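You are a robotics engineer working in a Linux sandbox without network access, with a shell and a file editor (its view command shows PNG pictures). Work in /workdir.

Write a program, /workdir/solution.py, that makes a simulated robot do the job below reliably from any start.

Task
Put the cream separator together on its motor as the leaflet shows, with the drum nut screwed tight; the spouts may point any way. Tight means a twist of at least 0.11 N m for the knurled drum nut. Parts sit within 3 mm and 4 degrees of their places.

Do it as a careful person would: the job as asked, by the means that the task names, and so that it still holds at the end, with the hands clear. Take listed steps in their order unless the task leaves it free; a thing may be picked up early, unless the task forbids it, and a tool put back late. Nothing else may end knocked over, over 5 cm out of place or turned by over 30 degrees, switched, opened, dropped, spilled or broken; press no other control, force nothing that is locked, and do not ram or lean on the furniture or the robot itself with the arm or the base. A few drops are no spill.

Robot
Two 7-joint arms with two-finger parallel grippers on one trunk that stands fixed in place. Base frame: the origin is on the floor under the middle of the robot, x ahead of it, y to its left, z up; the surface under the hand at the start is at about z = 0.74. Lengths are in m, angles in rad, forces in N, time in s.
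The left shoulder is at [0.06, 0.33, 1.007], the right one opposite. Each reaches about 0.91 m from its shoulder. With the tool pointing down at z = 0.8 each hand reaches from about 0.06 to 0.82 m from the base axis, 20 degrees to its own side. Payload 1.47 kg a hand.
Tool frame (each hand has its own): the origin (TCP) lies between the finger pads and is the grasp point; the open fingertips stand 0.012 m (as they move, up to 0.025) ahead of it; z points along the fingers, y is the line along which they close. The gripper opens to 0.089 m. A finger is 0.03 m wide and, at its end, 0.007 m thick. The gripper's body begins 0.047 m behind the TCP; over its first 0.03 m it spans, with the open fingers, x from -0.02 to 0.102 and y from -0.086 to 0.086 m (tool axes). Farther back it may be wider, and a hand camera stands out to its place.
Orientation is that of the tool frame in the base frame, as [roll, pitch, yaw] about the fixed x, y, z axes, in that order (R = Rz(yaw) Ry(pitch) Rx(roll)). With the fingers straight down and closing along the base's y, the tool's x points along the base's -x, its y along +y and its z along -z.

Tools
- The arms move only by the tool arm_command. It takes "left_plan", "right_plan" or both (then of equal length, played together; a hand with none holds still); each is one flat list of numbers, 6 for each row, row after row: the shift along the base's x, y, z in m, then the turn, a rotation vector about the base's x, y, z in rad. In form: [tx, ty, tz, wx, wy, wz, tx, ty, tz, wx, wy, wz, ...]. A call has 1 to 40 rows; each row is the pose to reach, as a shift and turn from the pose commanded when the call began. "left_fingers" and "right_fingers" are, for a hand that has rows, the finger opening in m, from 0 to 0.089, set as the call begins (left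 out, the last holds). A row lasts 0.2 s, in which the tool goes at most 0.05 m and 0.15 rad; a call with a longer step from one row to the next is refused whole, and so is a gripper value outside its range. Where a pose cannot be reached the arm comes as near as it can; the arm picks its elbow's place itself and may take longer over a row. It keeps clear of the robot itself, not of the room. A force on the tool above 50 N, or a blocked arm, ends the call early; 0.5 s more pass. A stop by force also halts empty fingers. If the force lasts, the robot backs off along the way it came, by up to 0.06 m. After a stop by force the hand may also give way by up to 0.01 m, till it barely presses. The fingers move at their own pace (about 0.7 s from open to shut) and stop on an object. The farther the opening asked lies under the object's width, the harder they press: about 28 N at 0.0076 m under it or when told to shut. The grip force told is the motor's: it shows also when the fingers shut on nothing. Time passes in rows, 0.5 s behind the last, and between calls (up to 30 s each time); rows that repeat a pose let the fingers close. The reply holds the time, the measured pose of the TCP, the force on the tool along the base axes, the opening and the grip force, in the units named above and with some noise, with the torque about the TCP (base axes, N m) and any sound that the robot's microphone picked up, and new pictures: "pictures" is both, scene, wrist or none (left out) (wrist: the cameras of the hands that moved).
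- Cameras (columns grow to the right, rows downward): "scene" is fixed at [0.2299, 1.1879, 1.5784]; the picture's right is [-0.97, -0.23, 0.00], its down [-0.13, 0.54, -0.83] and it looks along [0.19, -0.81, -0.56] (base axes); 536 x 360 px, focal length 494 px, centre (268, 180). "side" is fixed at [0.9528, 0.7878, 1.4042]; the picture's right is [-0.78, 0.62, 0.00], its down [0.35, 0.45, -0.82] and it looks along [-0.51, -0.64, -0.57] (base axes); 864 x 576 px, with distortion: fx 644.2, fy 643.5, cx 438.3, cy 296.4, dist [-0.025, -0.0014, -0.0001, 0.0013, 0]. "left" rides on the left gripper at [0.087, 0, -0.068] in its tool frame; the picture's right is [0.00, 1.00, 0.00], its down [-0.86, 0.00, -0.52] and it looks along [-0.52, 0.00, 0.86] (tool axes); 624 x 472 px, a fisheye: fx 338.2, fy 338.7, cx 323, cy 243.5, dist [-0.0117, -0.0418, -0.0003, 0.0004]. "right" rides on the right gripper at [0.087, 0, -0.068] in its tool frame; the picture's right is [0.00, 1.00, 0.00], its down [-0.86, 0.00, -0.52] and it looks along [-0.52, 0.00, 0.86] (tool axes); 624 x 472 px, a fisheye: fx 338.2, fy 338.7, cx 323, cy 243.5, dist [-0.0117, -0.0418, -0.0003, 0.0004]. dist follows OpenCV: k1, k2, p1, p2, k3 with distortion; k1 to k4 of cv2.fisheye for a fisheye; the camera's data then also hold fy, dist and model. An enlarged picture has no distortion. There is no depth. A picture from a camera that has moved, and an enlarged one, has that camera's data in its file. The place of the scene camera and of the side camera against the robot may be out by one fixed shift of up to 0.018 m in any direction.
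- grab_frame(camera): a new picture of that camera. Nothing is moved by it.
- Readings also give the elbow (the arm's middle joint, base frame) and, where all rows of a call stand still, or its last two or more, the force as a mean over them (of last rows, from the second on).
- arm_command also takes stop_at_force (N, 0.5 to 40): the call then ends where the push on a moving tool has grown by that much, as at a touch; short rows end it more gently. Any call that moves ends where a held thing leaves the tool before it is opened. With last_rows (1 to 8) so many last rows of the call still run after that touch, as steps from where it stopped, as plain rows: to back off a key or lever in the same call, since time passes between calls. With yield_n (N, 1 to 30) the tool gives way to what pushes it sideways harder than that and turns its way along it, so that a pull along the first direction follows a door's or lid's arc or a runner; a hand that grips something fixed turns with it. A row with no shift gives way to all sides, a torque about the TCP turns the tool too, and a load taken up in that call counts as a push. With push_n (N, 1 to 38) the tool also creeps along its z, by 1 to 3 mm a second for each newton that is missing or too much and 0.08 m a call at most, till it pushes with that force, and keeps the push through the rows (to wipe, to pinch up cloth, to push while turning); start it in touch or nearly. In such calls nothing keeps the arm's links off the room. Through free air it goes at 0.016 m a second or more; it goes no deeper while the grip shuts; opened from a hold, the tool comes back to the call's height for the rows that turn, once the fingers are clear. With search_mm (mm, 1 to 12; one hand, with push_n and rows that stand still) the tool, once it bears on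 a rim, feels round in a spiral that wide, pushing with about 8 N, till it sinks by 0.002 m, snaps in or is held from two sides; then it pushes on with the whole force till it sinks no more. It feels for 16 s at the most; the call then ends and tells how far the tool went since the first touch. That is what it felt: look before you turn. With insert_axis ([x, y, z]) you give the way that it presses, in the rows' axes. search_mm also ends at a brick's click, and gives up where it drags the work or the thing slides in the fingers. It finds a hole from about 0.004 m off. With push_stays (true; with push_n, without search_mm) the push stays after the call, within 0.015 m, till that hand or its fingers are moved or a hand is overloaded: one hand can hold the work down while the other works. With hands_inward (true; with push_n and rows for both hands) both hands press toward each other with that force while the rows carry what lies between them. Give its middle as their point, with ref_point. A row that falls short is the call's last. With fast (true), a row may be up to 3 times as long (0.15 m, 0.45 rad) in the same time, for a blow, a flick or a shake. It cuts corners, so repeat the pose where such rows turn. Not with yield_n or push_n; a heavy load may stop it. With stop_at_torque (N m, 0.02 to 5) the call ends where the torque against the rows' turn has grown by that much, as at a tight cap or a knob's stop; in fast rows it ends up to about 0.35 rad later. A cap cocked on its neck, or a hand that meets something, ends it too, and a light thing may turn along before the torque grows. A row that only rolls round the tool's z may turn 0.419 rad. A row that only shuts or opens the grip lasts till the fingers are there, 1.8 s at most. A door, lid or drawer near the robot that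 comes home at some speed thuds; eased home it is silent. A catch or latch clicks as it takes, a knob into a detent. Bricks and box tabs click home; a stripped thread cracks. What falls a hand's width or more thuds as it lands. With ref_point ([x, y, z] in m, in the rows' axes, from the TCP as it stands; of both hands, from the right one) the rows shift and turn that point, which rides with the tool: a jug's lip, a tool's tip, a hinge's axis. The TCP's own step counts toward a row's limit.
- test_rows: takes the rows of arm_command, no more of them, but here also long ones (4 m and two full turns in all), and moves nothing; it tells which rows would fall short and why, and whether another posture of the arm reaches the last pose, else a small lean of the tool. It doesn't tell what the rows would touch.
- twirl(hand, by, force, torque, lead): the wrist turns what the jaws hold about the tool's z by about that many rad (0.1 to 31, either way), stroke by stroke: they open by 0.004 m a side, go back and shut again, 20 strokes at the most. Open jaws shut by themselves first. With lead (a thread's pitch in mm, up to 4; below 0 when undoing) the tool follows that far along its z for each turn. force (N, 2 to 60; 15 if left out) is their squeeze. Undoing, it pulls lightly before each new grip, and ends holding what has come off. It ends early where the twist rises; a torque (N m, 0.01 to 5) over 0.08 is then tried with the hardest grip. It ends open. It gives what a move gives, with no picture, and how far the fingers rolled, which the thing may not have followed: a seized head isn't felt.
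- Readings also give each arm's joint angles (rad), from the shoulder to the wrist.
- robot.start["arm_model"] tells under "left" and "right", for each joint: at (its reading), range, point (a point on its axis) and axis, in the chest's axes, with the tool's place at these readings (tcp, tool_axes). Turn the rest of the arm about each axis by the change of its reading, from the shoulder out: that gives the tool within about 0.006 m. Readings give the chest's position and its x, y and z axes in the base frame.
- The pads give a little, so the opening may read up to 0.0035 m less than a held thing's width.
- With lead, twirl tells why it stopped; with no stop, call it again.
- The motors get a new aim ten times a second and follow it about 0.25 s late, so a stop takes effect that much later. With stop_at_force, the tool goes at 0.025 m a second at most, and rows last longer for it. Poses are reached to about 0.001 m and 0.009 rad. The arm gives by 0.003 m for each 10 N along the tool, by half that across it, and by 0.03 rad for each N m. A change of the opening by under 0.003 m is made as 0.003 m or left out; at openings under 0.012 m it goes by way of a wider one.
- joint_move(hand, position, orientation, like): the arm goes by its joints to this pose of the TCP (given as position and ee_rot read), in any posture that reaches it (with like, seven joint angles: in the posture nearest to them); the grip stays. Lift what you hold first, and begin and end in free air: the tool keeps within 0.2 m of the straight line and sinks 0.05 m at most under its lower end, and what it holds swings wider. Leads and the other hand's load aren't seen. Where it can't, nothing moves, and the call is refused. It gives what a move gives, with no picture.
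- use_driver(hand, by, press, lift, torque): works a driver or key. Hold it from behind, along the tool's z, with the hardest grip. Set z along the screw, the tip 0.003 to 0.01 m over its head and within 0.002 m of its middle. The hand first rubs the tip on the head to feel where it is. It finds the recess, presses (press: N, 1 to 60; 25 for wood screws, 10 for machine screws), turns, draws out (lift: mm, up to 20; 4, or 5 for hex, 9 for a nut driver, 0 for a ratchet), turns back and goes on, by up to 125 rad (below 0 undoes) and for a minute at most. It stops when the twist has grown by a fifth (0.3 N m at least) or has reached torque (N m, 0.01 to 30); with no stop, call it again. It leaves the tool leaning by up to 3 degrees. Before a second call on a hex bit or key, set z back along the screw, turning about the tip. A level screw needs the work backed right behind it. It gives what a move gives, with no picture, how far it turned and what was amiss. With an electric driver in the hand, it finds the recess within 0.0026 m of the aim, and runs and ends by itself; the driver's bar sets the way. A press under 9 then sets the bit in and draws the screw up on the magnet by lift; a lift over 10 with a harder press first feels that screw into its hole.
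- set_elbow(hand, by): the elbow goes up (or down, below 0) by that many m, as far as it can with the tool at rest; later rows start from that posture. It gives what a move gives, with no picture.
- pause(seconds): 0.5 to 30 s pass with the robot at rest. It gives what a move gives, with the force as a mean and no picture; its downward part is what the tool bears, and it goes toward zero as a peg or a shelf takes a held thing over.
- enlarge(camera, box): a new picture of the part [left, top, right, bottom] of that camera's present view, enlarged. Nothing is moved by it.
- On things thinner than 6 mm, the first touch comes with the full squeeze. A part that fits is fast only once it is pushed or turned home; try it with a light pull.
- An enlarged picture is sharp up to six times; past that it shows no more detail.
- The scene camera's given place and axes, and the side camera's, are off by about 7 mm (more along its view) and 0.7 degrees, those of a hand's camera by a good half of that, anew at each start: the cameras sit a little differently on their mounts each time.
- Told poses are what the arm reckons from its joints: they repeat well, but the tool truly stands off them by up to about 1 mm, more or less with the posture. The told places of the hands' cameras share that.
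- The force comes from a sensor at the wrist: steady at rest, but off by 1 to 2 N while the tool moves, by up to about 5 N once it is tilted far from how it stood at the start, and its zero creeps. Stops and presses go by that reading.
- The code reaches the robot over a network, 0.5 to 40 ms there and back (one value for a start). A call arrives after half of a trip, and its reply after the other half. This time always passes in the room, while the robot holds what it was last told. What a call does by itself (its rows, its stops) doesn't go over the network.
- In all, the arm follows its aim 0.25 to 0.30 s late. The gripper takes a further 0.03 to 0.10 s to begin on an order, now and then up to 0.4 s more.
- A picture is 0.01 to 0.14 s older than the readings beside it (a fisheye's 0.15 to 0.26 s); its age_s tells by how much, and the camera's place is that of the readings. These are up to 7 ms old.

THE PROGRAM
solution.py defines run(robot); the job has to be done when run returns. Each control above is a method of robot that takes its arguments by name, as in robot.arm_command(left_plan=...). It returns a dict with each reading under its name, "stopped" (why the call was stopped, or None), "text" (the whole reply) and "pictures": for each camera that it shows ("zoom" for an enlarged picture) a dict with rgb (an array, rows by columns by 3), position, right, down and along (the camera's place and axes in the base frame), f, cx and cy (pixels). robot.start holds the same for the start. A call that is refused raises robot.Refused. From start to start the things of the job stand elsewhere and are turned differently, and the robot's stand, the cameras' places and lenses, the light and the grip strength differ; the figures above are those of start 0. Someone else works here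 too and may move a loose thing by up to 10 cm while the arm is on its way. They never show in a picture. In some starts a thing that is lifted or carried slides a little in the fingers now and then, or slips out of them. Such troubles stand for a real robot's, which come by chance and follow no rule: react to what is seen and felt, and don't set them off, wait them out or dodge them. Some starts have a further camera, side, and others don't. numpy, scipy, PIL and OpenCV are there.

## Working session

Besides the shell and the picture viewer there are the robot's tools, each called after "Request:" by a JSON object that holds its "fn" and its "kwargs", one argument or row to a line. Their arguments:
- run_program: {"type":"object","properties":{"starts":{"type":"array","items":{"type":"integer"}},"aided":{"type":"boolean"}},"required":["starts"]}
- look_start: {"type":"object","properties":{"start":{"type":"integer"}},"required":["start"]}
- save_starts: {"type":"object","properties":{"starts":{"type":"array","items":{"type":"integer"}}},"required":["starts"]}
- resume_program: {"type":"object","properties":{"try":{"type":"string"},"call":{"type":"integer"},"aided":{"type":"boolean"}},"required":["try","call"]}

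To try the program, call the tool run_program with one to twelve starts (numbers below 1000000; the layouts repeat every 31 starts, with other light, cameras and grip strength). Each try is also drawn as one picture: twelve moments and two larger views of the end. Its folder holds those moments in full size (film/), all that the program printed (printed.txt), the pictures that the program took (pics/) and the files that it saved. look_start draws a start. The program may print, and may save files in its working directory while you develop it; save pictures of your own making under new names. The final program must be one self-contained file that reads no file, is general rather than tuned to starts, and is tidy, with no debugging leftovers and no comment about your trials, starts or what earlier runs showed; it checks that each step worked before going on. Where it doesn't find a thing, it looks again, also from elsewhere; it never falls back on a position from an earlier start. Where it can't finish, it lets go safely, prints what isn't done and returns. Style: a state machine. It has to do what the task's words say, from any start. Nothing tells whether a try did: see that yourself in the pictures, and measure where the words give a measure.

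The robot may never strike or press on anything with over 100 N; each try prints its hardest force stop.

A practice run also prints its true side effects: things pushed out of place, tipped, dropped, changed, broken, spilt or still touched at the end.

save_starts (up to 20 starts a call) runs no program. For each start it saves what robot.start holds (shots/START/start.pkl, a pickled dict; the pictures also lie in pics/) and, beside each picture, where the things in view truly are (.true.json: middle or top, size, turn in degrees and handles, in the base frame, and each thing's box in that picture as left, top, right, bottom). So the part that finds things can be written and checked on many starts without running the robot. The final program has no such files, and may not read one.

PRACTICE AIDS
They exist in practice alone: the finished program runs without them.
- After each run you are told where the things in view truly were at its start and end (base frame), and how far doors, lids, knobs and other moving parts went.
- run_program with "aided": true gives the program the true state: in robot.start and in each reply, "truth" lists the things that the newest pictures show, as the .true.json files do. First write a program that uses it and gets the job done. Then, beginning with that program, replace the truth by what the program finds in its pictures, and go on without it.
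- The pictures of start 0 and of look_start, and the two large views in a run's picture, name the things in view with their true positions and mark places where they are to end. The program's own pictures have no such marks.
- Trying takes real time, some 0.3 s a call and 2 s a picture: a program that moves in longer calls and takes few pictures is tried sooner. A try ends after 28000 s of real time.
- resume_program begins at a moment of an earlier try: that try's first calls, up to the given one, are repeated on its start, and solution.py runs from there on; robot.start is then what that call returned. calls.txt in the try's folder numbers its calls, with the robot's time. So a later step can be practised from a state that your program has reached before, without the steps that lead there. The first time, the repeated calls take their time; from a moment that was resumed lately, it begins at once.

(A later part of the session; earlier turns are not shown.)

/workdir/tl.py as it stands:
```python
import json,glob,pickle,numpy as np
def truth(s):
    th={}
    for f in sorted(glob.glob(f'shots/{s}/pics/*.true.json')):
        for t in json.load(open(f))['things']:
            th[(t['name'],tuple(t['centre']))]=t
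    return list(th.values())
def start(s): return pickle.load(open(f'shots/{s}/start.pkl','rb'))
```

View /workdir/pics/m0.png

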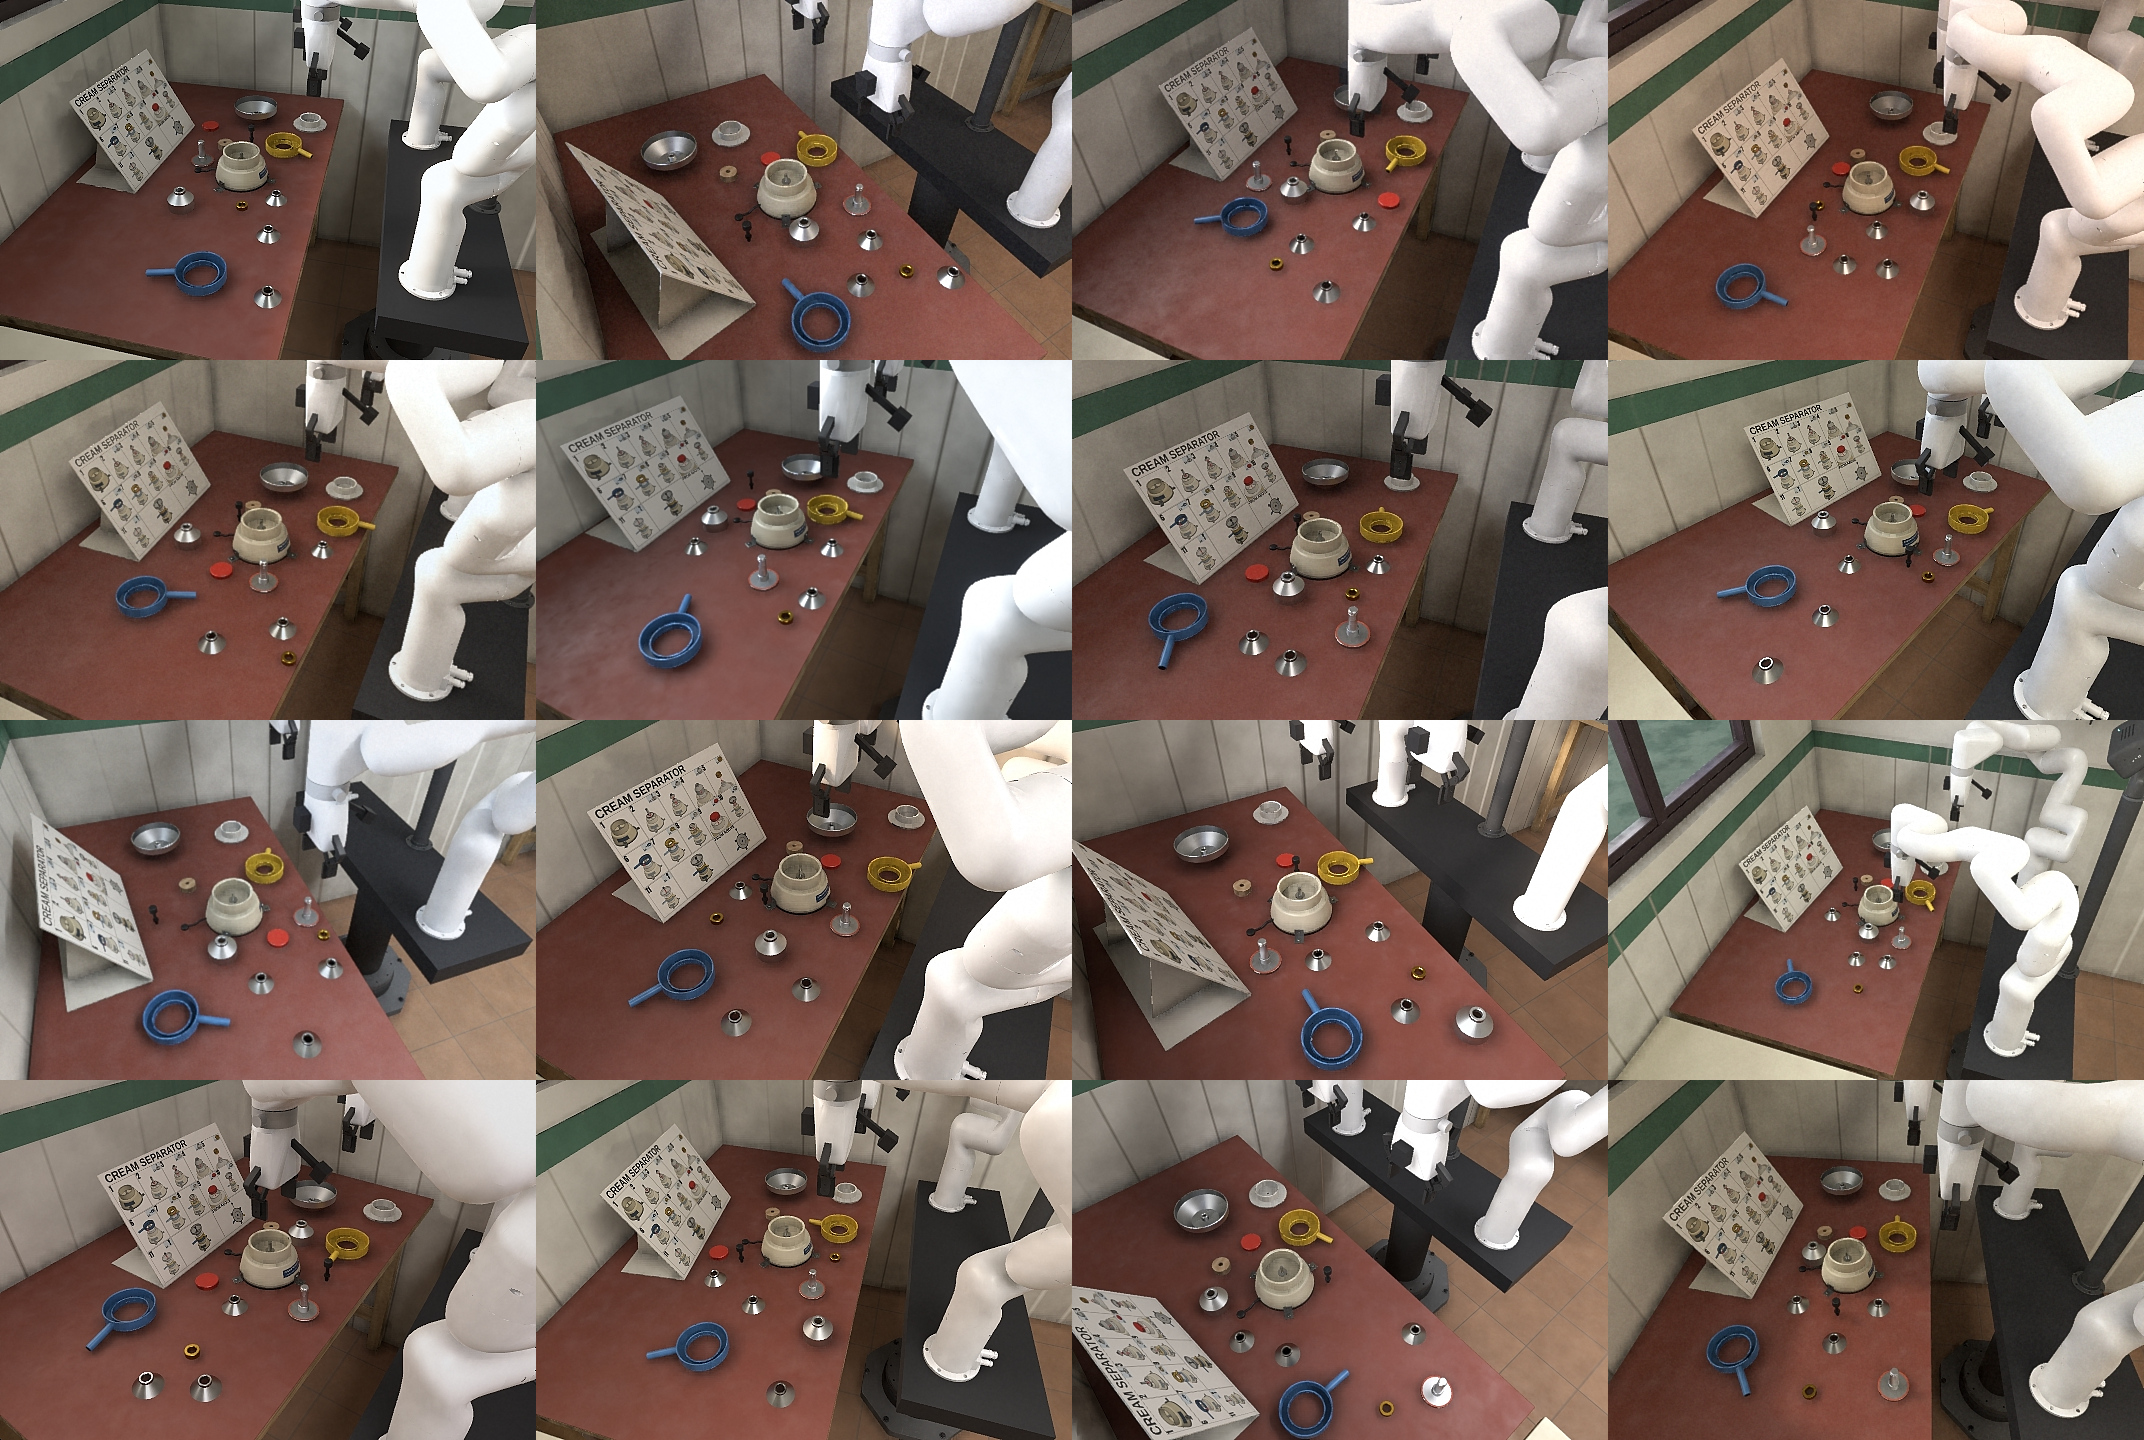

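```bash
cd /workdir; python3 -c "
from tl import *
import collections
D=collections.defaultdict(list)
for s in range(31):
    T=truth(s)
    print(s,len(T),[ (t['centre']) for t in T if t['name']=='round block'], sum(t['name']=='drum cone' for t in T), set(t['tilt'] for t in T))
    for t in T: D[t['name']].append(t['centre']+t['size'])
for k,v in D.items():
    v=np.array(v); print(k,len(v),v.min(0),v.max(0))
"
cat > solution.py <<'E'
import numpy as np
from PIL import Image
def run(robot):
    r = robot.start
    print(r['text'])
    for box in ([280,355,480,472],):
        z = robot.enlarge(camera='right', box=box)
        print(z['text']); print({k:(v if k!='rgb' else v.shape) for k,v in z['pictures']['zoom'].items()})
    # look at leaflet with right hand camera: camera at 0.55,0,1.05 looking +x and down
    p = np.array(r['right_position']); q=np.array(r['left_position'])
    d = np.array([0.62,-0.03,1.06])-p
    dl = np.array([0.36,0.35,1.1])-q
    n=10
    rows=[];rl=[]
    for i in range(1,n+1):
        rows += list(d*i/n)+[0,-0.5*i/n,0]
        rl += list(dl*i/n)+[0,0,0]
    r=robot.arm_command(right_plan=[float(x) for x in rows],left_plan=[float(x) for x in rl],pictures='wrist')
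    print(r['text']); print(r.keys())
    for box in ([160,120,480,360],[160,120,320,240],[320,120,480,240],[160,240,320,360],[320,240,480,360]):
        z = robot.enlarge(camera='right', box=box)
    z = robot.enlarge(camera='scene', box=[60,40,210,200])
E
```

```text
0 13 [[0.685, -0.13, 0.75]] 3 {0}
1 13 [[0.685, -0.18, 0.75]] 3 {0}
2 13 [[0.685, -0.18, 0.75]] 3 {0}
3 13 [[0.685, -0.03, 0.75]] 3 {0}
4 12 [] 3 {0}
5 12 [] 3 {0}
6 13 [[0.685, -0.13, 0.75]] 3 {0}
7 13 [[0.685, -0.03, 0.75]] 3 {0}
8 12 [] 3 {0, 2}
9 13 [[0.585, -0.13, 0.75]] 3 {0}
10 13 [[0.685, -0.13, 0.75]] 3 {0}
11 12 [] 3 {0}
12 14 [[0.635, -0.13, 0.75]] 3 {0}
13 13 [[0.635, -0.08, 0.75]] 3 {0}
14 12 [] 3 {0}
15 13 [[0.685, -0.13, 0.75]] 3 {0}
16 12 [] 3 {0}
17 12 [] 3 {0}
18 13 [[0.585, -0.03, 0.75]] 3 {0}
19 13 [[0.635, -0.13, 0.75]] 3 {0}
20 13 [[0.635, -0.18, 0.75]] 3 {0}
21 13 [[0.635, -0.08, 0.75]] 3 {0}
22 13 [[0.585, -0.13, 0.75]] 3 {0, 2}
23 13 [[0.635, -0.23, 0.75]] 3 {0}
24 13 [[0.535, -0.08, 0.75]] 3 {0}
25 13 [[0.635, -0.03, 0.75]] 3 {0}
26 12 [] 3 {0}
27 14 [[0.635, -0.03, 0.75]] 3 {0}
28 12 [] 3 {0}
29 13 [[0.635, -0.13, 0.75]] 3 {0}
30 13 [[0.635, -0.08, 0.75]] 3 {0}
drum base 31 [ 0.335 -0.032  0.778  0.072  0.072  0.076] [0.769 0.594 0.778 0.072 0.072 0.076]
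drum cone 93 [ 0.267 -0.017  0.752  0.061  0.061  0.024] [0.81  0.622 0.752 0.061 0.061 0.024]
drum hood 31 [ 0.339 -0.141  0.768  0.071  0.071  0.057] [0.805 0.486 0.77  0.071 0.071 0.057]
skim milk spout 31 [0.382 0.201 0.756 0.184 0.117 0.032] [0.815 0.558 0.756 0.184 0.117 0.032]
cream spout 31 [ 0.284 -0.213  0.756  0.165  0.117  0.032] [0.506 0.052 0.756 0.165 0.117 0.032]
float chamber 31 [ 0.343 -0.503  0.757  0.116  0.116  0.034] [ 0.607 -0.224  0.757  0.116  0.116  0.034]
float 31 [ 0.402 -0.245  0.746  0.057  0.057  0.013] [0.775 0.246 0.748 0.057 0.057 0.013]
milk hopper 31 [ 0.521 -0.486  0.769  0.15   0.15   0.058] [ 0.801 -0.177  0.769  0.15   0.15   0.058]
hopper plug 31 [ 0.338 -0.377  0.772  0.022  0.022  0.064] [0.792 0.269 0.772 0.022 0.022 0.064]
knurled drum nut 31 [0.311 0.062 0.746 0.032 0.03  0.013] [0.725 0.573 0.746 0.032 0.03  0.013]
round block 22 [ 0.535 -0.23   0.75   0.048  0.048  0.02 ] [ 0.685 -0.03   0.75   0.048  0.048  0.02 ]
separator leaflet 2 [0.802 0.025 0.873 0.42  0.193 0.265] [0.808 0.219 0.873 0.42  0.193 0.265]
```

Request:
{"fn": "run_program", "kwargs": {
  "starts": [0],
  "aided": true
}}

```text
start 0: the program ran to its end; ended at 3 s after 8 calls; force stops 0; side effects: none; picture: runs/003_start0/film.png
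truly, at the start (base frame, m): drum base middle [0.727, -0.027, 0.778], turned -53.0 degrees; drum cone middle [0.448, 0.264, 0.752], turned -35.0 degrees; drum cone middle [0.461, 0.111, 0.752], turned 16.0 degrees; drum cone middle [0.401, 0.467, 0.752], turned 80.0 degrees; drum hood middle [0.706, 0.204, 0.768], turned 34.0 degrees; skim milk spout middle [0.594, 0.455, 0.756], turned 10.0 degrees; cream spout middle [0.475, -0.152, 0.756], turned 159.0 degrees; float chamber middle [0.441, -0.344, 0.757], turned -83.0 degrees; float middle [0.775, -0.245, 0.746], turned -176.0 degrees; milk hopper middle [0.639, -0.35, 0.769], turned -85.0 degrees; hopper plug middle [0.609, -0.179, 0.772], turned -76.0 degrees; knurled drum nut middle [0.544, 0.17, 0.746], turned 122.0 degrees; round block middle [0.685, -0.13, 0.75], turned -90.0 degrees
truly, at the end (base frame, m): drum base middle [0.727, -0.027, 0.778], turned -53.0 degrees; drum cone middle [0.448, 0.264, 0.752], turned -35.0 degrees; drum cone middle [0.461, 0.111, 0.752], turned 16.0 degrees; drum cone middle [0.401, 0.467, 0.752], turned 80.0 degrees; drum hood middle [0.706, 0.204, 0.768], turned 34.0 degrees; skim milk spout middle [0.594, 0.455, 0.756], turned 10.0 degrees; cream spout middle [0.475, -0.152, 0.756], turned 159.0 degrees; float chamber middle [0.441, -0.344, 0.757], turned -83.0 degrees; float middle [0.775, -0.245, 0.746], turned -176.0 degrees; milk hopper middle [0.639, -0.35, 0.769], turned -85.0 degrees; hopper plug middle [0.609, -0.179, 0.772], turned -76.0 degrees; knurled drum nut middle [0.544, 0.17, 0.746], turned 122.0 degrees; round block middle [0.685, -0.13, 0.75], turned -90.0 degrees; separator leaflet middle [0.939, -0.035, 0.873], turned -93.0 degrees
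time: 0.0
left_position: [0.3637, 0.1428, 1.1135]
left_ee_rot: [-3.141, 0.0, 3.14]
left_force: [0.0, 0.0, 0.0]
left_moment: [0.0, 0.0, 0.0]
left_opening: 0.0888
left_grip_force: 0.0
left_joint angles: [0.927, -0.417, -0.284, 2.009, -0.113, 1.536, -2.475]
left_elbow: [0.028, 0.3969, 1.295]
right_position: [0.4274, -0.1777, 1.0725]
right_ee_rot: [-3.142, 0.003, -3.14]
right_force: [0.0, 0.0, 0.0]
right_moment: [0.0, 0.0, 0.0]
right_opening: 0.0888
right_grip_force: 0.0
right_joint angles: [1.454, -0.466, -0.841, 2.012, -0.346, 1.457, -2.435]
right_elbow: [0.0869, -0.434, 1.2839]
chest position: [-0.0001, -0.0, 1.007]
chest axes: [[1.0, 0.0004, 0.0], [-0.0004, 1.0, 0.0], [0.0, 0.0, 1.0]]
2.33 times; it has an f, cx and cy of its own
{'position': array([ 0.3411, -0.1787,  1.1397]), 'right': array([-2.1e-03,  1.0e+00, -6.0e-04]), 'down': array([0.854 , 0.0021, 0.5202]), 'along': array([ 5.202e-01,  6.000e-04, -8.540e-01]), 'f': 787.7, 'cx': 122.0, 'cy': -188.6, 'age_s': 0.185, 'rgb': (624, 624, 3)}
time: 2.8
left_position: [0.3601, 0.3503, 1.0997]
left_ee_rot: [-3.14, 0.0, -3.142]
left_force: [0.2, -0.1, 0.0]
left_moment: [0.01, 0.01, 0.0]
left_opening: 0.0888
left_grip_force: 0.1
left_joint angles: [0.754, -0.731, -0.524, 2.176, -0.34, 1.623, -2.812]
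left_elbow: [-0.0402, 0.46, 1.255]
right_position: [0.6202, -0.0299, 1.0599]
right_ee_rot: [3.138, 0.501, 3.14]
right_force: [0.1, -0.1, 0.0]
right_moment: [0.03, 0.02, 0.01]
right_opening: 0.0888
right_grip_force: 0.1
right_joint angles: [1.414, 0.354, -0.993, 1.677, 0.08, 0.817, -2.665]
right_elbow: [0.1241, -0.21, 1.272]
left joints allow a turn about the tool's z of: [1.396, -6.283]
right joints allow a turn about the tool's z of: [6.283, -0.524]
chest position: [-0.0001, -0.0, 1.007]
chest axes: [[1.0, 0.0001, 0.0], [-0.0001, 1.0, 0.0], [0.0, 0.0, 1.0]]
dict_keys(['stopped', 'text', 'time', 'left_position', 'left_ee_rot', 'left_force', 'left_moment', 'left_opening', 'left_grip_force', 'left_joint angles', 'left_elbow', 'right_position', 'right_ee_rot', 'right_force', 'right_moment', 'right_opening', 'right_grip_force', 'right_joint angles', 'right_elbow', "left joints allow a turn about the tool's z of", "right joints allow a turn about the tool's z of", 'chest position', 'chest axes', 'truth', 'pictures'])
```

```bash
cd /workdir; ls -R runs/003_start0; cat runs/003_start0/calls.txt
```

```text
runs/003_start0:
calls.txt
film
film.png
pics
printed.txt
solution.py

runs/003_start0/film:
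00_0s.png
01_0s.png
02_0s.png
03_0s.png
04_0s.png
05_0s.png
06_3s.png
07_3s.png
08_3s.png
09_3s.png
10_3s.png
11_3s.png

runs/003_start0/pics:
000_left.json
000_left.png
000_right.json
000_right.png
000_scene.json
000_scene.png
000_side.json
000_side.png
001_zoom.json
001_zoom.png
002_left.json
002_left.png
002_right.json
002_right.png
003_zoom.json
003_zoom.png
004_zoom.json
004_zoom.png
005_zoom.json
005_zoom.png
006_zoom.json
006_zoom.png
007_zoom.json
007_zoom.png
008_zoom.json
008_zoom.png
1 0.1 s enlarge
2 2.8 s arm_command
3 2.9 s enlarge
4 2.9 s enlarge
5 3.0 s enlarge
6 3.0 s enlarge
7 3.1 s enlarge
8 3.1 s enlarge
```

View /workdir/runs/003_start0/film.png

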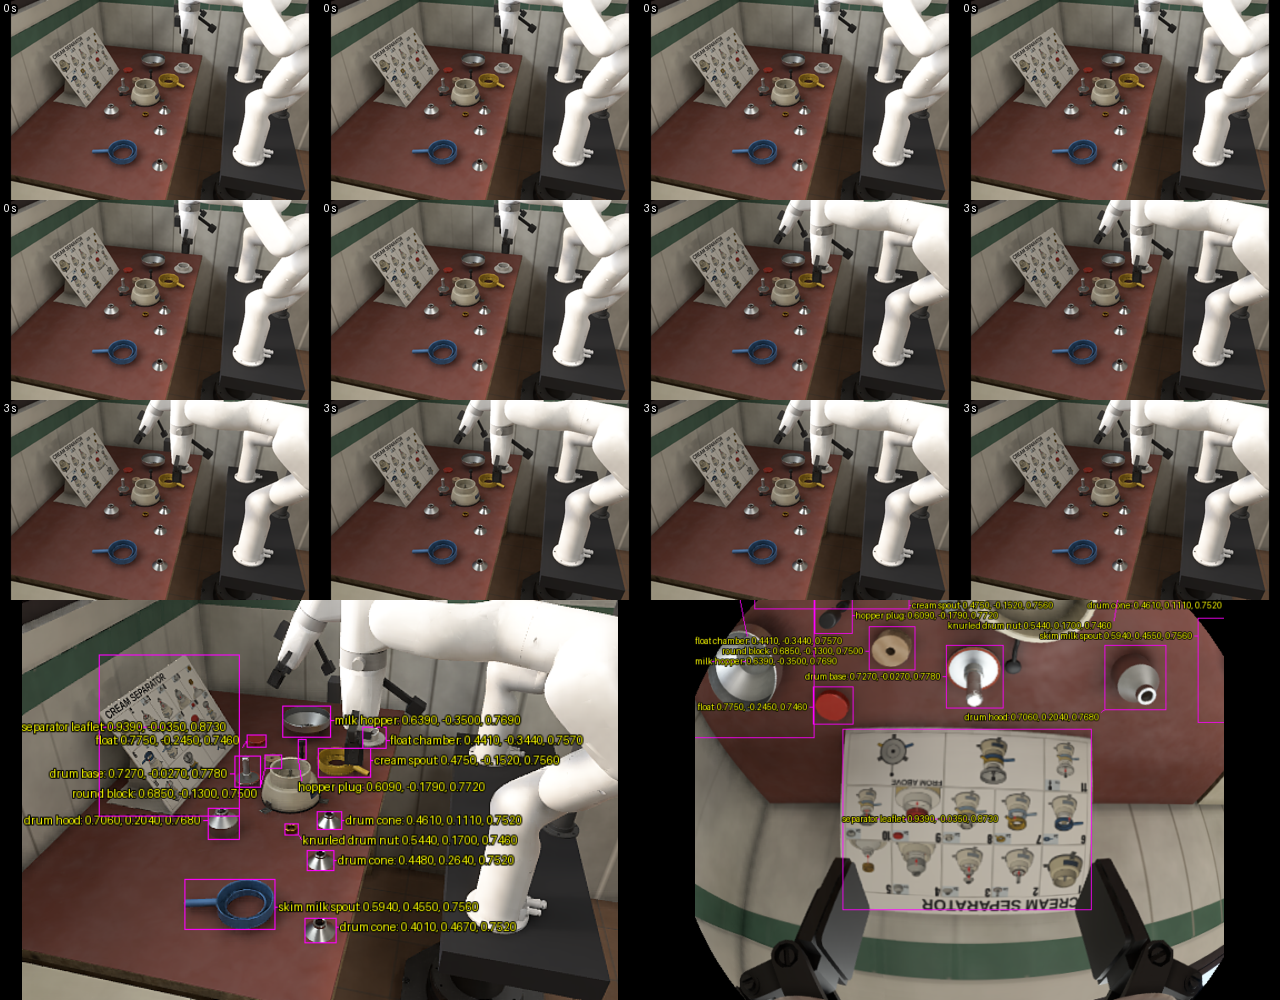

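```bash
cd /workdir; python3 -c "
from PIL import Image
d='runs/003_start0/pics/'
W=Image.new('RGB',(1248,1248))
for i,(n,x,y) in enumerate([('007',0,0),('006',1,0),('005',0,1),('004',1,1)]):
    im=Image.open(d+n+'_zoom.png').rotate(180); print(im.size); W.paste(im,(624*x,624*y))
W.save('pics/leaf.png')
"
```

```text
(624, 624)
(624, 624)
(624, 624)
(624, 624)
```

View /workdir/pics/leaf.png

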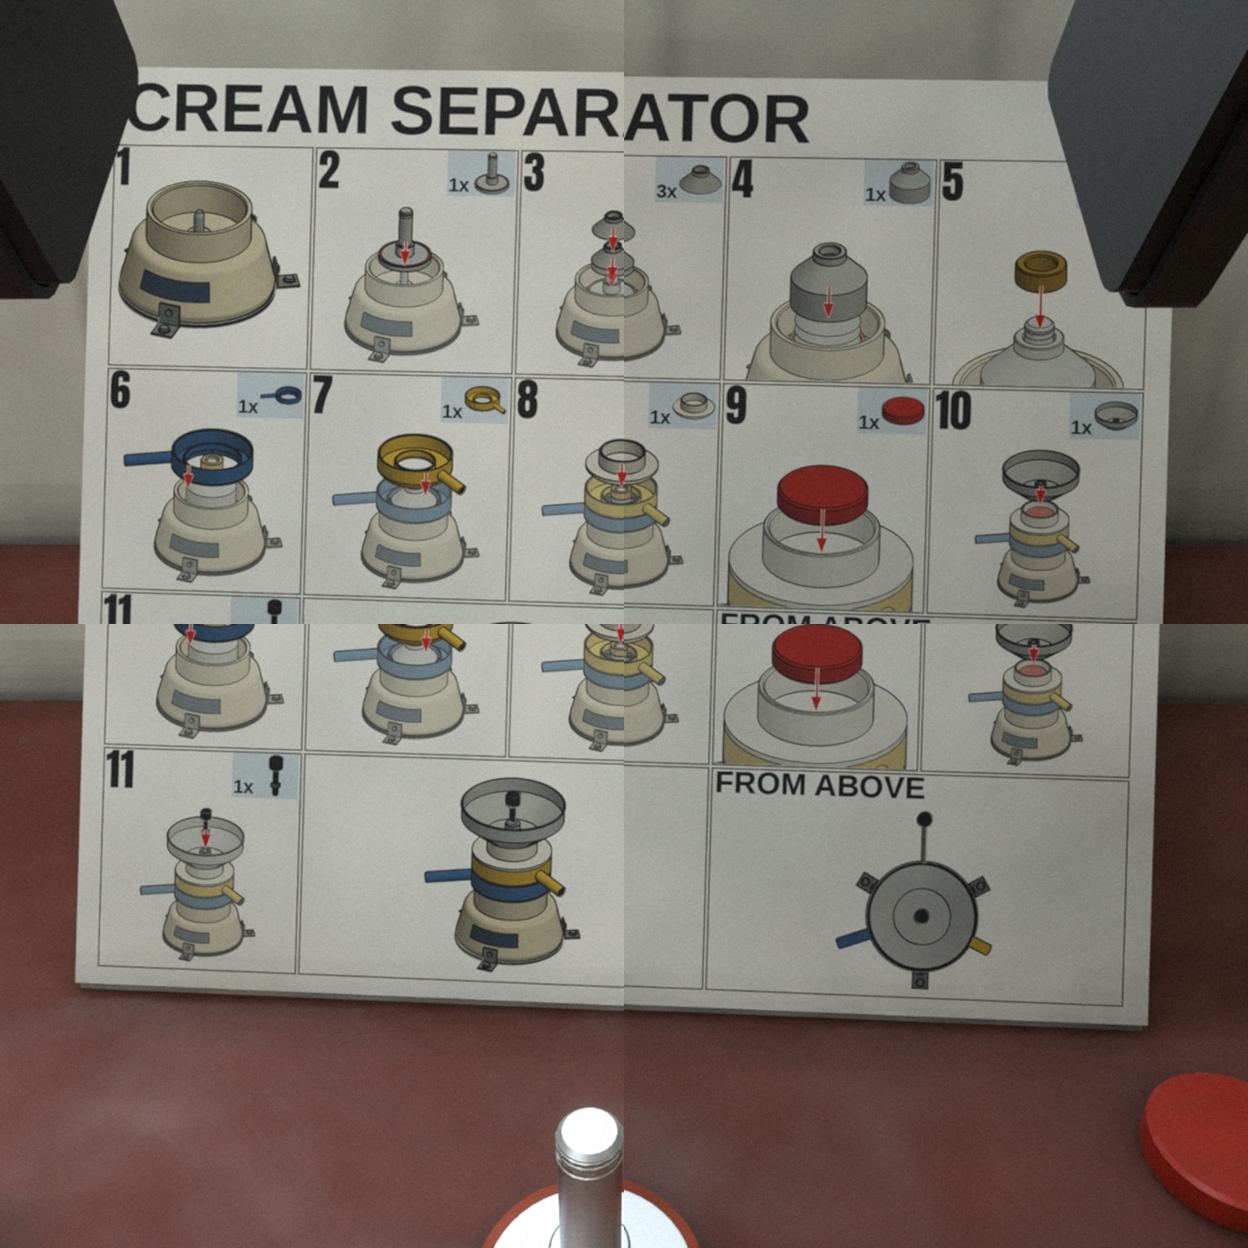

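```bash
mkdir -p /workdir/dev; cd /workdir; cat > dev/lib.py <<'E'
import numpy as np, cv2, pickle
from scipy.spatial.transform import Rotation as Rot
DOWN = np.diag([-1.0, 1.0, -1.0])
CAMP = np.array([0.087,0,-0.068])
CAMA = np.array([-0.52,0,0.854]); CAMA/=np.linalg.norm(CAMA)
def Rz(a): return Rot.from_euler('z',a).as_matrix()
def Ry(a): return Rot.from_euler('y',a).as_matrix()
def Rx(a): return Rot.from_euler('x',a).as_matrix()
def unproj(p, uv):
    uv=np.atleast_2d(np.asarray(uv,float))
    x=(uv[:,0]-p['cx'])/p['f']; y=(uv[:,1]-p['cy'])/p.get('fy',p['f'])
    if p.get('model')=='fisheye':
        k=p['dist']; td=np.hypot(x,y); t=td.copy()
        for _ in range(12):
            t2=t*t; t=t-(t*(1+k[0]*t2+k[1]*t2**2+k[2]*t2**3+k[3]*t2**4)-td)/(1+3*k[0]*t2+5*k[1]*t2**2+7*k[2]*t2**3+9*k[3]*t2**4)
        s=np.sin(t)/np.maximum(td,1e-9); d=np.c_[x*s,y*s,np.cos(t)]
    else:
        d=np.c_[x,y,np.ones(len(x))]; d/=np.linalg.norm(d,axis=1)[:,None]
    return d@np.array([p['right'],p['down'],p['along']])
def proj(p,P):
    c=(np.atleast_2d(P)-p['position'])@np.array([p['right'],p['down'],p['along']]).T
    if p.get('model')=='fisheye':
        k=p['dist']; r=np.hypot(c[:,0],c[:,1]); t=np.arctan2(r,c[:,2]); t2=t*t
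        s=t*(1+k[0]*t2+k[1]*t2**2+k[2]*t2**3+k[3]*t2**4)/np.maximum(r,1e-9)
    else: s=1/c[:,2]
    return np.c_[p['cx']+p['f']*c[:,0]*s, p['cy']+p.get('fy',p['f'])*c[:,1]*s]
class B:
    def __init__(s,robot):
        s.robot=robot; s.r=robot.start; s.log=[]
    def pose(s,h):
        return np.array(s.r[h+'_position']), Rot.from_euler('xyz',s.r[h+'_ee_rot']).as_matrix()
    def go(s,h,p,R=None,step=0.045,fingers=None,hold=0,**kw):
        p0,R0=s.pose(h)
        if R is None: R=R0
        d=np.array(p)-p0; w=Rot.from_matrix(R@R0.T).as_rotvec()
        n=int(max(1,np.ceil(np.linalg.norm(d)/step),np.ceil(np.linalg.norm(w)/0.14)))
        rows=[float(x) for i in list(range(1,n+1))+[n]*hold for x in np.r_[d,w]*i/n]
        kw[h+'_plan']=rows
        if fingers is not None: kw[h+'_fingers']=fingers
        s.r=s.robot.arm_command(**kw)
        if s.r['stopped']: print('STOP',s.r['stopped'])
        return s.r
    def grip(s,h,w,n=3):
        s.r=s.robot.arm_command(**{h+'_plan':[0.0]*6*n,h+'_fingers':w}); return s.r
    def zoom(s,h,P,half,tag=''):
        p,R=s.pose(h)
        c=dict(s.robot.start['pictures'][h]) if h in s.robot.start.get('pictures',{}) else dict(f=338.2,fy=338.7,cx=323.,cy=243.5,dist=[-0.0117, -0.0418, -0.0003, 0.0004],model='fisheye')
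        c.update(position=p+R@CAMP,right=R[:,1],along=R@CAMA,down=np.cross(R@CAMA,R[:,1]))
        uv=proj(c,P)[0]; k=c['f']*half/np.linalg.norm(P-c['position'])
        box=[int(max(0,uv[0]-k)),int(max(0,uv[1]-k)),int(min(624,uv[0]+k)),int(min(472,uv[1]+k))]
        z=s.robot.enlarge(camera=h,box=box)
        s.log.append(dict(tag=tag,hand=h,pic=z['pictures']['zoom'],p=p,R=R,P=P,opening=s.r[h+'_opening']))
        return z['pictures']['zoom']
    def save(s,n='log.pkl'): pickle.dump(s.log,open(n,'wb'))
def truthof(r,name): return [t for t in r['truth']['things'] if t['name']==name] if isinstance(r['truth'],dict) else [t for t in r['truth'] if t['name']==name]
E
cat > dev/e1.py <<'E'
def run(robot):
    b=B(robot); print(robot.start['truth'])
    P=lambda *a: np.array(a,float)
    items=[('left','cone',P(0.448,0.264,0.752),0.04),('left','nut',P(0.544,0.17,0.746),0.025),('left','hood',P(0.706,0.204,0.768),0.05),('left','skim',P(0.56,0.449,0.756),0.075),('left','motor',P(0.57,0.015,0.8),0.1),
      ('right','base',P(0.727,-0.027,0.778),0.05),('right','cream',P(0.497,-0.16,0.756),0.075),('right','chamber',P(0.441,-0.344,0.757),0.07),('right','float',P(0.775,-0.245,0.746),0.04),('right','hopper',P(0.639,-0.35,0.769),0.09),('right','plug',P(0.609,-0.179,0.772),0.04),('right','block',P(0.685,-0.13,0.75),0.035)]
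    last='left'
    b.go('right',[0.35,-0.35,1.1],DOWN)
    for h,n,c,half in items:
        if h!=last: b.go('left',[0.35,0.35,1.1],DOWN); last=h
        for tilt,dist in ((0.45,0.26),(0,0.26),(-0.55,0.33)):
            R=Ry(tilt)@DOWN
            p=c-R@CAMA*(dist+(0.05 if n=='motor' else 0))-R@CAMP
            b.go(h,p,R)
            print(n,tilt,p,b.r[h+'_position'])
            b.zoom(h,c,half*1.1,n)
        p,R=b.pose(h); b.go(h,p+[0,0,0.08],DOWN)
    b.save()
E
cat dev/lib.py dev/e1.py > solution.py
```

```text
(no output)
```

Request:
{"fn": "run_program", "kwargs": {
  "starts": [0],
  "aided": true
}}

```text
start 0: the program ran to its end; ended at 88 s after 86 calls; force stops 0; side effects: none; picture: runs/004_start0/film.png
truly, at the start (base frame, m): drum base middle [0.727, -0.027, 0.778], turned -53.0 degrees; drum cone middle [0.448, 0.264, 0.752], turned -35.0 degrees; drum cone middle [0.461, 0.111, 0.752], turned 16.0 degrees; drum cone middle [0.401, 0.467, 0.752], turned 80.0 degrees; drum hood middle [0.706, 0.204, 0.768], turned 34.0 degrees; skim milk spout middle [0.594, 0.455, 0.756], turned 10.0 degrees; cream spout middle [0.475, -0.152, 0.756], turned 159.0 degrees; float chamber middle [0.441, -0.344, 0.757], turned -83.0 degrees; float middle [0.775, -0.245, 0.746], turned -176.0 degrees; milk hopper middle [0.639, -0.35, 0.769], turned -85.0 degrees; hopper plug middle [0.609, -0.179, 0.772], turned -76.0 degrees; knurled drum nut middle [0.544, 0.17, 0.746], turned 122.0 degrees; round block middle [0.685, -0.13, 0.75], turned -90.0 degrees
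truly, at the end (base frame, m): drum base middle [0.727, -0.027, 0.778], turned -53.0 degrees; drum cone middle [0.448, 0.264, 0.752], turned -35.0 degrees; drum cone middle [0.461, 0.111, 0.752], turned 16.0 degrees; drum cone middle [0.401, 0.467, 0.752], turned 80.0 degrees; drum hood middle [0.706, 0.204, 0.768], turned 34.0 degrees; skim milk spout middle [0.594, 0.455, 0.756], turned 10.0 degrees; cream spout middle [0.475, -0.152, 0.756], turned 159.0 degrees; float chamber middle [0.441, -0.344, 0.757], turned -83.0 degrees; float middle [0.775, -0.245, 0.746], turned -176.0 degrees; milk hopper middle [0.639, -0.35, 0.769], turned -85.0 degrees; hopper plug middle [0.609, -0.179, 0.772], turned -76.0 degrees; knurled drum nut middle [0.544, 0.17, 0.746], turned 122.0 degrees; round block middle [0.685, -0.13, 0.75], turned -90.0 degrees
.9153]
skim 0 [0.5117808  0.449      0.91007154] [0.5121, 0.4483, 0.9108]
skim -0.55 [0.37607374 0.449      0.89408884] [0.3764, 0.4489, 0.8941]
motor 0.45 [0.58875768 0.015      1.00947222] [0.5692, 0.0539, 1.0057]
motor 0 [0.4957771 0.015     0.9967776] [0.4966, 0.0149, 0.9974]
motor -0.55 [0.34158304 0.015      0.96090501] [0.3411, 0.0149, 0.9609]
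base 0.45 [ 0.75059697 -0.027       0.93770696] [0.6285, -0.1167, 0.9862]
base 0 [ 0.6787808  -0.027       0.93207154] [0.6785, -0.0263, 0.9319]
base -0.55 [ 0.54307374 -0.027       0.91608884] [0.5424, -0.0273, 0.917]
cream 0.45 [ 0.52059697 -0.16        0.91570696] [0.5217, -0.1598, 0.9167]
cream 0 [ 0.4487808  -0.16        0.91007154] [0.4481, -0.1606, 0.9094]
cream -0.55 [ 0.31307374 -0.16        0.89408884] [0.313, -0.16, 0.8942]
STOP stopped in row 2 (right hand): the arm was blocked; the commanded pose is now the measured one
chamber 0.45 [ 0.46459697 -0.344       0.91670696] [0.3163, -0.163, 0.9726]
STOP stopped in row 2 (right hand): the arm was blocked (forearm on something outside); the commanded pose is now the measured one
chamber 0 [ 0.3927808  -0.344       0.91107154] [0.3163, -0.1657, 0.9716]
STOP stopped in row 2 (right hand): the arm was blocked (forearm on something outside); the commanded pose is now the measured one
chamber -0.55 [ 0.25707374 -0.344       0.89508884] [0.3154, -0.169, 0.9698]
float 0.45 [ 0.79859697 -0.245       0.90570696] [0.6609, -0.2239, 0.9458]
float 0 [ 0.7267808  -0.245       0.90007154] [0.7265, -0.2459, 0.8997]
float -0.55 [ 0.59107374 -0.245       0.88408884] [0.5919, -0.2428, 0.8836]
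hopper 0.45 [ 0.66259697 -0.35        0.92870696] [0.6547, -0.3376, 0.9332]
hopper 0 [ 0.5907808  -0.35        0.92307154] [0.5905, -0.349, 0.9231]
STOP stopped in row 3 (right hand): the arm was blocked; the commanded pose is now the measured one
hopper -0.55 [ 0.45507374 -0.35        0.90708884] [0.5752, -0.3491, 0.9224]
plug 0.45 [ 0.63259697 -0.179       0.93170696] [0.6289, -0.186, 0.9342]
plug 0 [ 0.5607808  -0.179       0.92607154] [0.561, -0.1798, 0.9264]
STOP stopped in row 4 (right hand): the arm was blocked (forearm on something outside); the commanded pose is now the measured one
plug -0.55 [ 0.42507374 -0.179       0.91008884] [0.4758, -0.1639, 0.9175]
block 0.45 [ 0.70859697 -0.13        0.90970696] [0.6412, -0.1397, 0.9345]
block 0 [ 0.6367808  -0.13        0.90407154] [0.6369, -0.131, 0.9039]
block -0.55 [ 0.50107374 -0.13        0.88808884] [0.5004, -0.1297, 0.8887]
```

View /workdir/runs/004_start0/film.png

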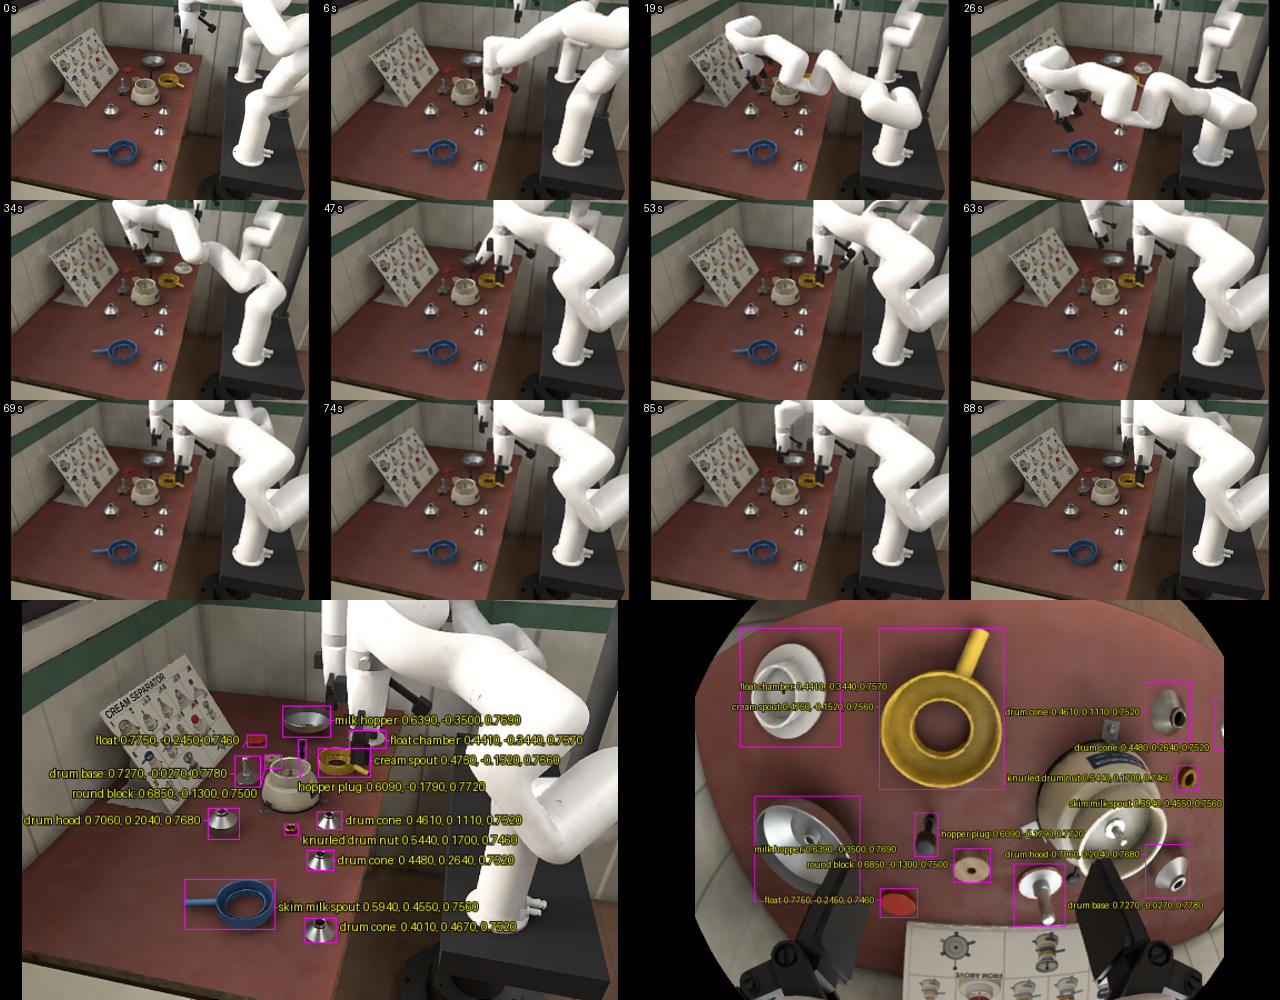

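```bash
cd /workdir; head -c 1500 runs/004_start0/printed.txt; cat > mont.py <<'E'
import sys,glob
from PIL import Image, ImageDraw
def mont(files,out,cols=3,size=520,rot=0):
    ims=[Image.open(f) if isinstance(f,str) else Image.fromarray(f) for f in files]
    h=int(size*ims[0].size[1]/ims[0].size[0])
    rows=(len(ims)+cols-1)//cols
    W=Image.new('RGB',(size*cols,h*rows))
    for i,im in enumerate(ims):
        im=im.rotate(rot); im.thumbnail((size,h)) if im.size[0]>size else None
        if im.size[0]<size: im=im.resize((size,int(size*im.size[1]/im.size[0])),Image.BICUBIC)
        ImageDraw.Draw(im).text((4,4),files[i].split('/')[-1] if isinstance(files[i],str) else str(i),fill=(255,255,0))
        W.paste(im,(size*(i%cols),h*(i//cols)))
    W.save(out)
if __name__=='__main__':
    mont(sys.argv[4:],sys.argv[1],int(sys.argv[2]),int(sys.argv[3]))
E
python3 -c "
from mont import *
f=sorted(glob.glob('runs/004_start0/pics/*zoom.png'))
print(len(f))
for i in range(4): mont(f[9*i:9*i+9],f'pics/a{i}.png',rot=180)
"
```

```text
[{'name': 'drum base', 'centre': [0.727, -0.027, 0.778], 'size': [0.072, 0.072, 0.076], 'yaw': -53.0, 'tilt': 0, 'foot_top_z': [0.74, 0.815]}, {'name': 'drum cone', 'centre': [0.448, 0.264, 0.752], 'size': [0.061, 0.061, 0.024], 'yaw': -35.0, 'tilt': 0, 'foot_top_z': [0.74, 0.764]}, {'name': 'drum cone', 'centre': [0.461, 0.111, 0.752], 'size': [0.061, 0.061, 0.024], 'yaw': 16.0, 'tilt': 0, 'foot_top_z': [0.74, 0.764]}, {'name': 'drum cone', 'centre': [0.401, 0.467, 0.752], 'size': [0.061, 0.061, 0.024], 'yaw': 80.0, 'tilt': 0, 'foot_top_z': [0.74, 0.764]}, {'name': 'drum hood', 'centre': [0.706, 0.204, 0.768], 'size': [0.071, 0.071, 0.057], 'yaw': 34.0, 'tilt': 0, 'foot_top_z': [0.74, 0.797]}, {'name': 'skim milk spout', 'centre': [0.594, 0.455,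 0.756], 'size': [0.184, 0.117, 0.032], 'yaw': 10.0, 'tilt': 0, 'foot_top_z': [0.74, 0.772]}, {'name': 'cream spout', 'centre': [0.475, -0.152, 0.756], 'size': [0.165, 0.117, 0.032], 'yaw': 159.0, 'tilt': 0, 'foot_top_z': [0.74, 0.772]}, {'name': 'float chamber', 'centre': [0.441, -0.344, 0.757], 'size': [0.116, 0.116, 0.034], 'yaw': -83.0, 'tilt': 0, 'foot_top_z': [0.74, 0.774]}, {'name': 'float', 'centre': [0.775, -0.245, 0.746], 'size': [0.057, 0.057, 0.013], 'yaw': -176.0, 'tilt': 0, 'foot_top_z': [0.74, 0.753]}, {'name': 'milk hopper', 'centre': [0.639, -0.35, 0.769], 'size': [0.15, 0.15, 0.058], 'yaw': -85.0, 'tilt': 0, 'foot_top_z': [0.74, 0.798]}, {'name': 'hopper plug', 'centre': [0.609, -0.179, 0.772], 'size': [0.022, 0.022,36
```

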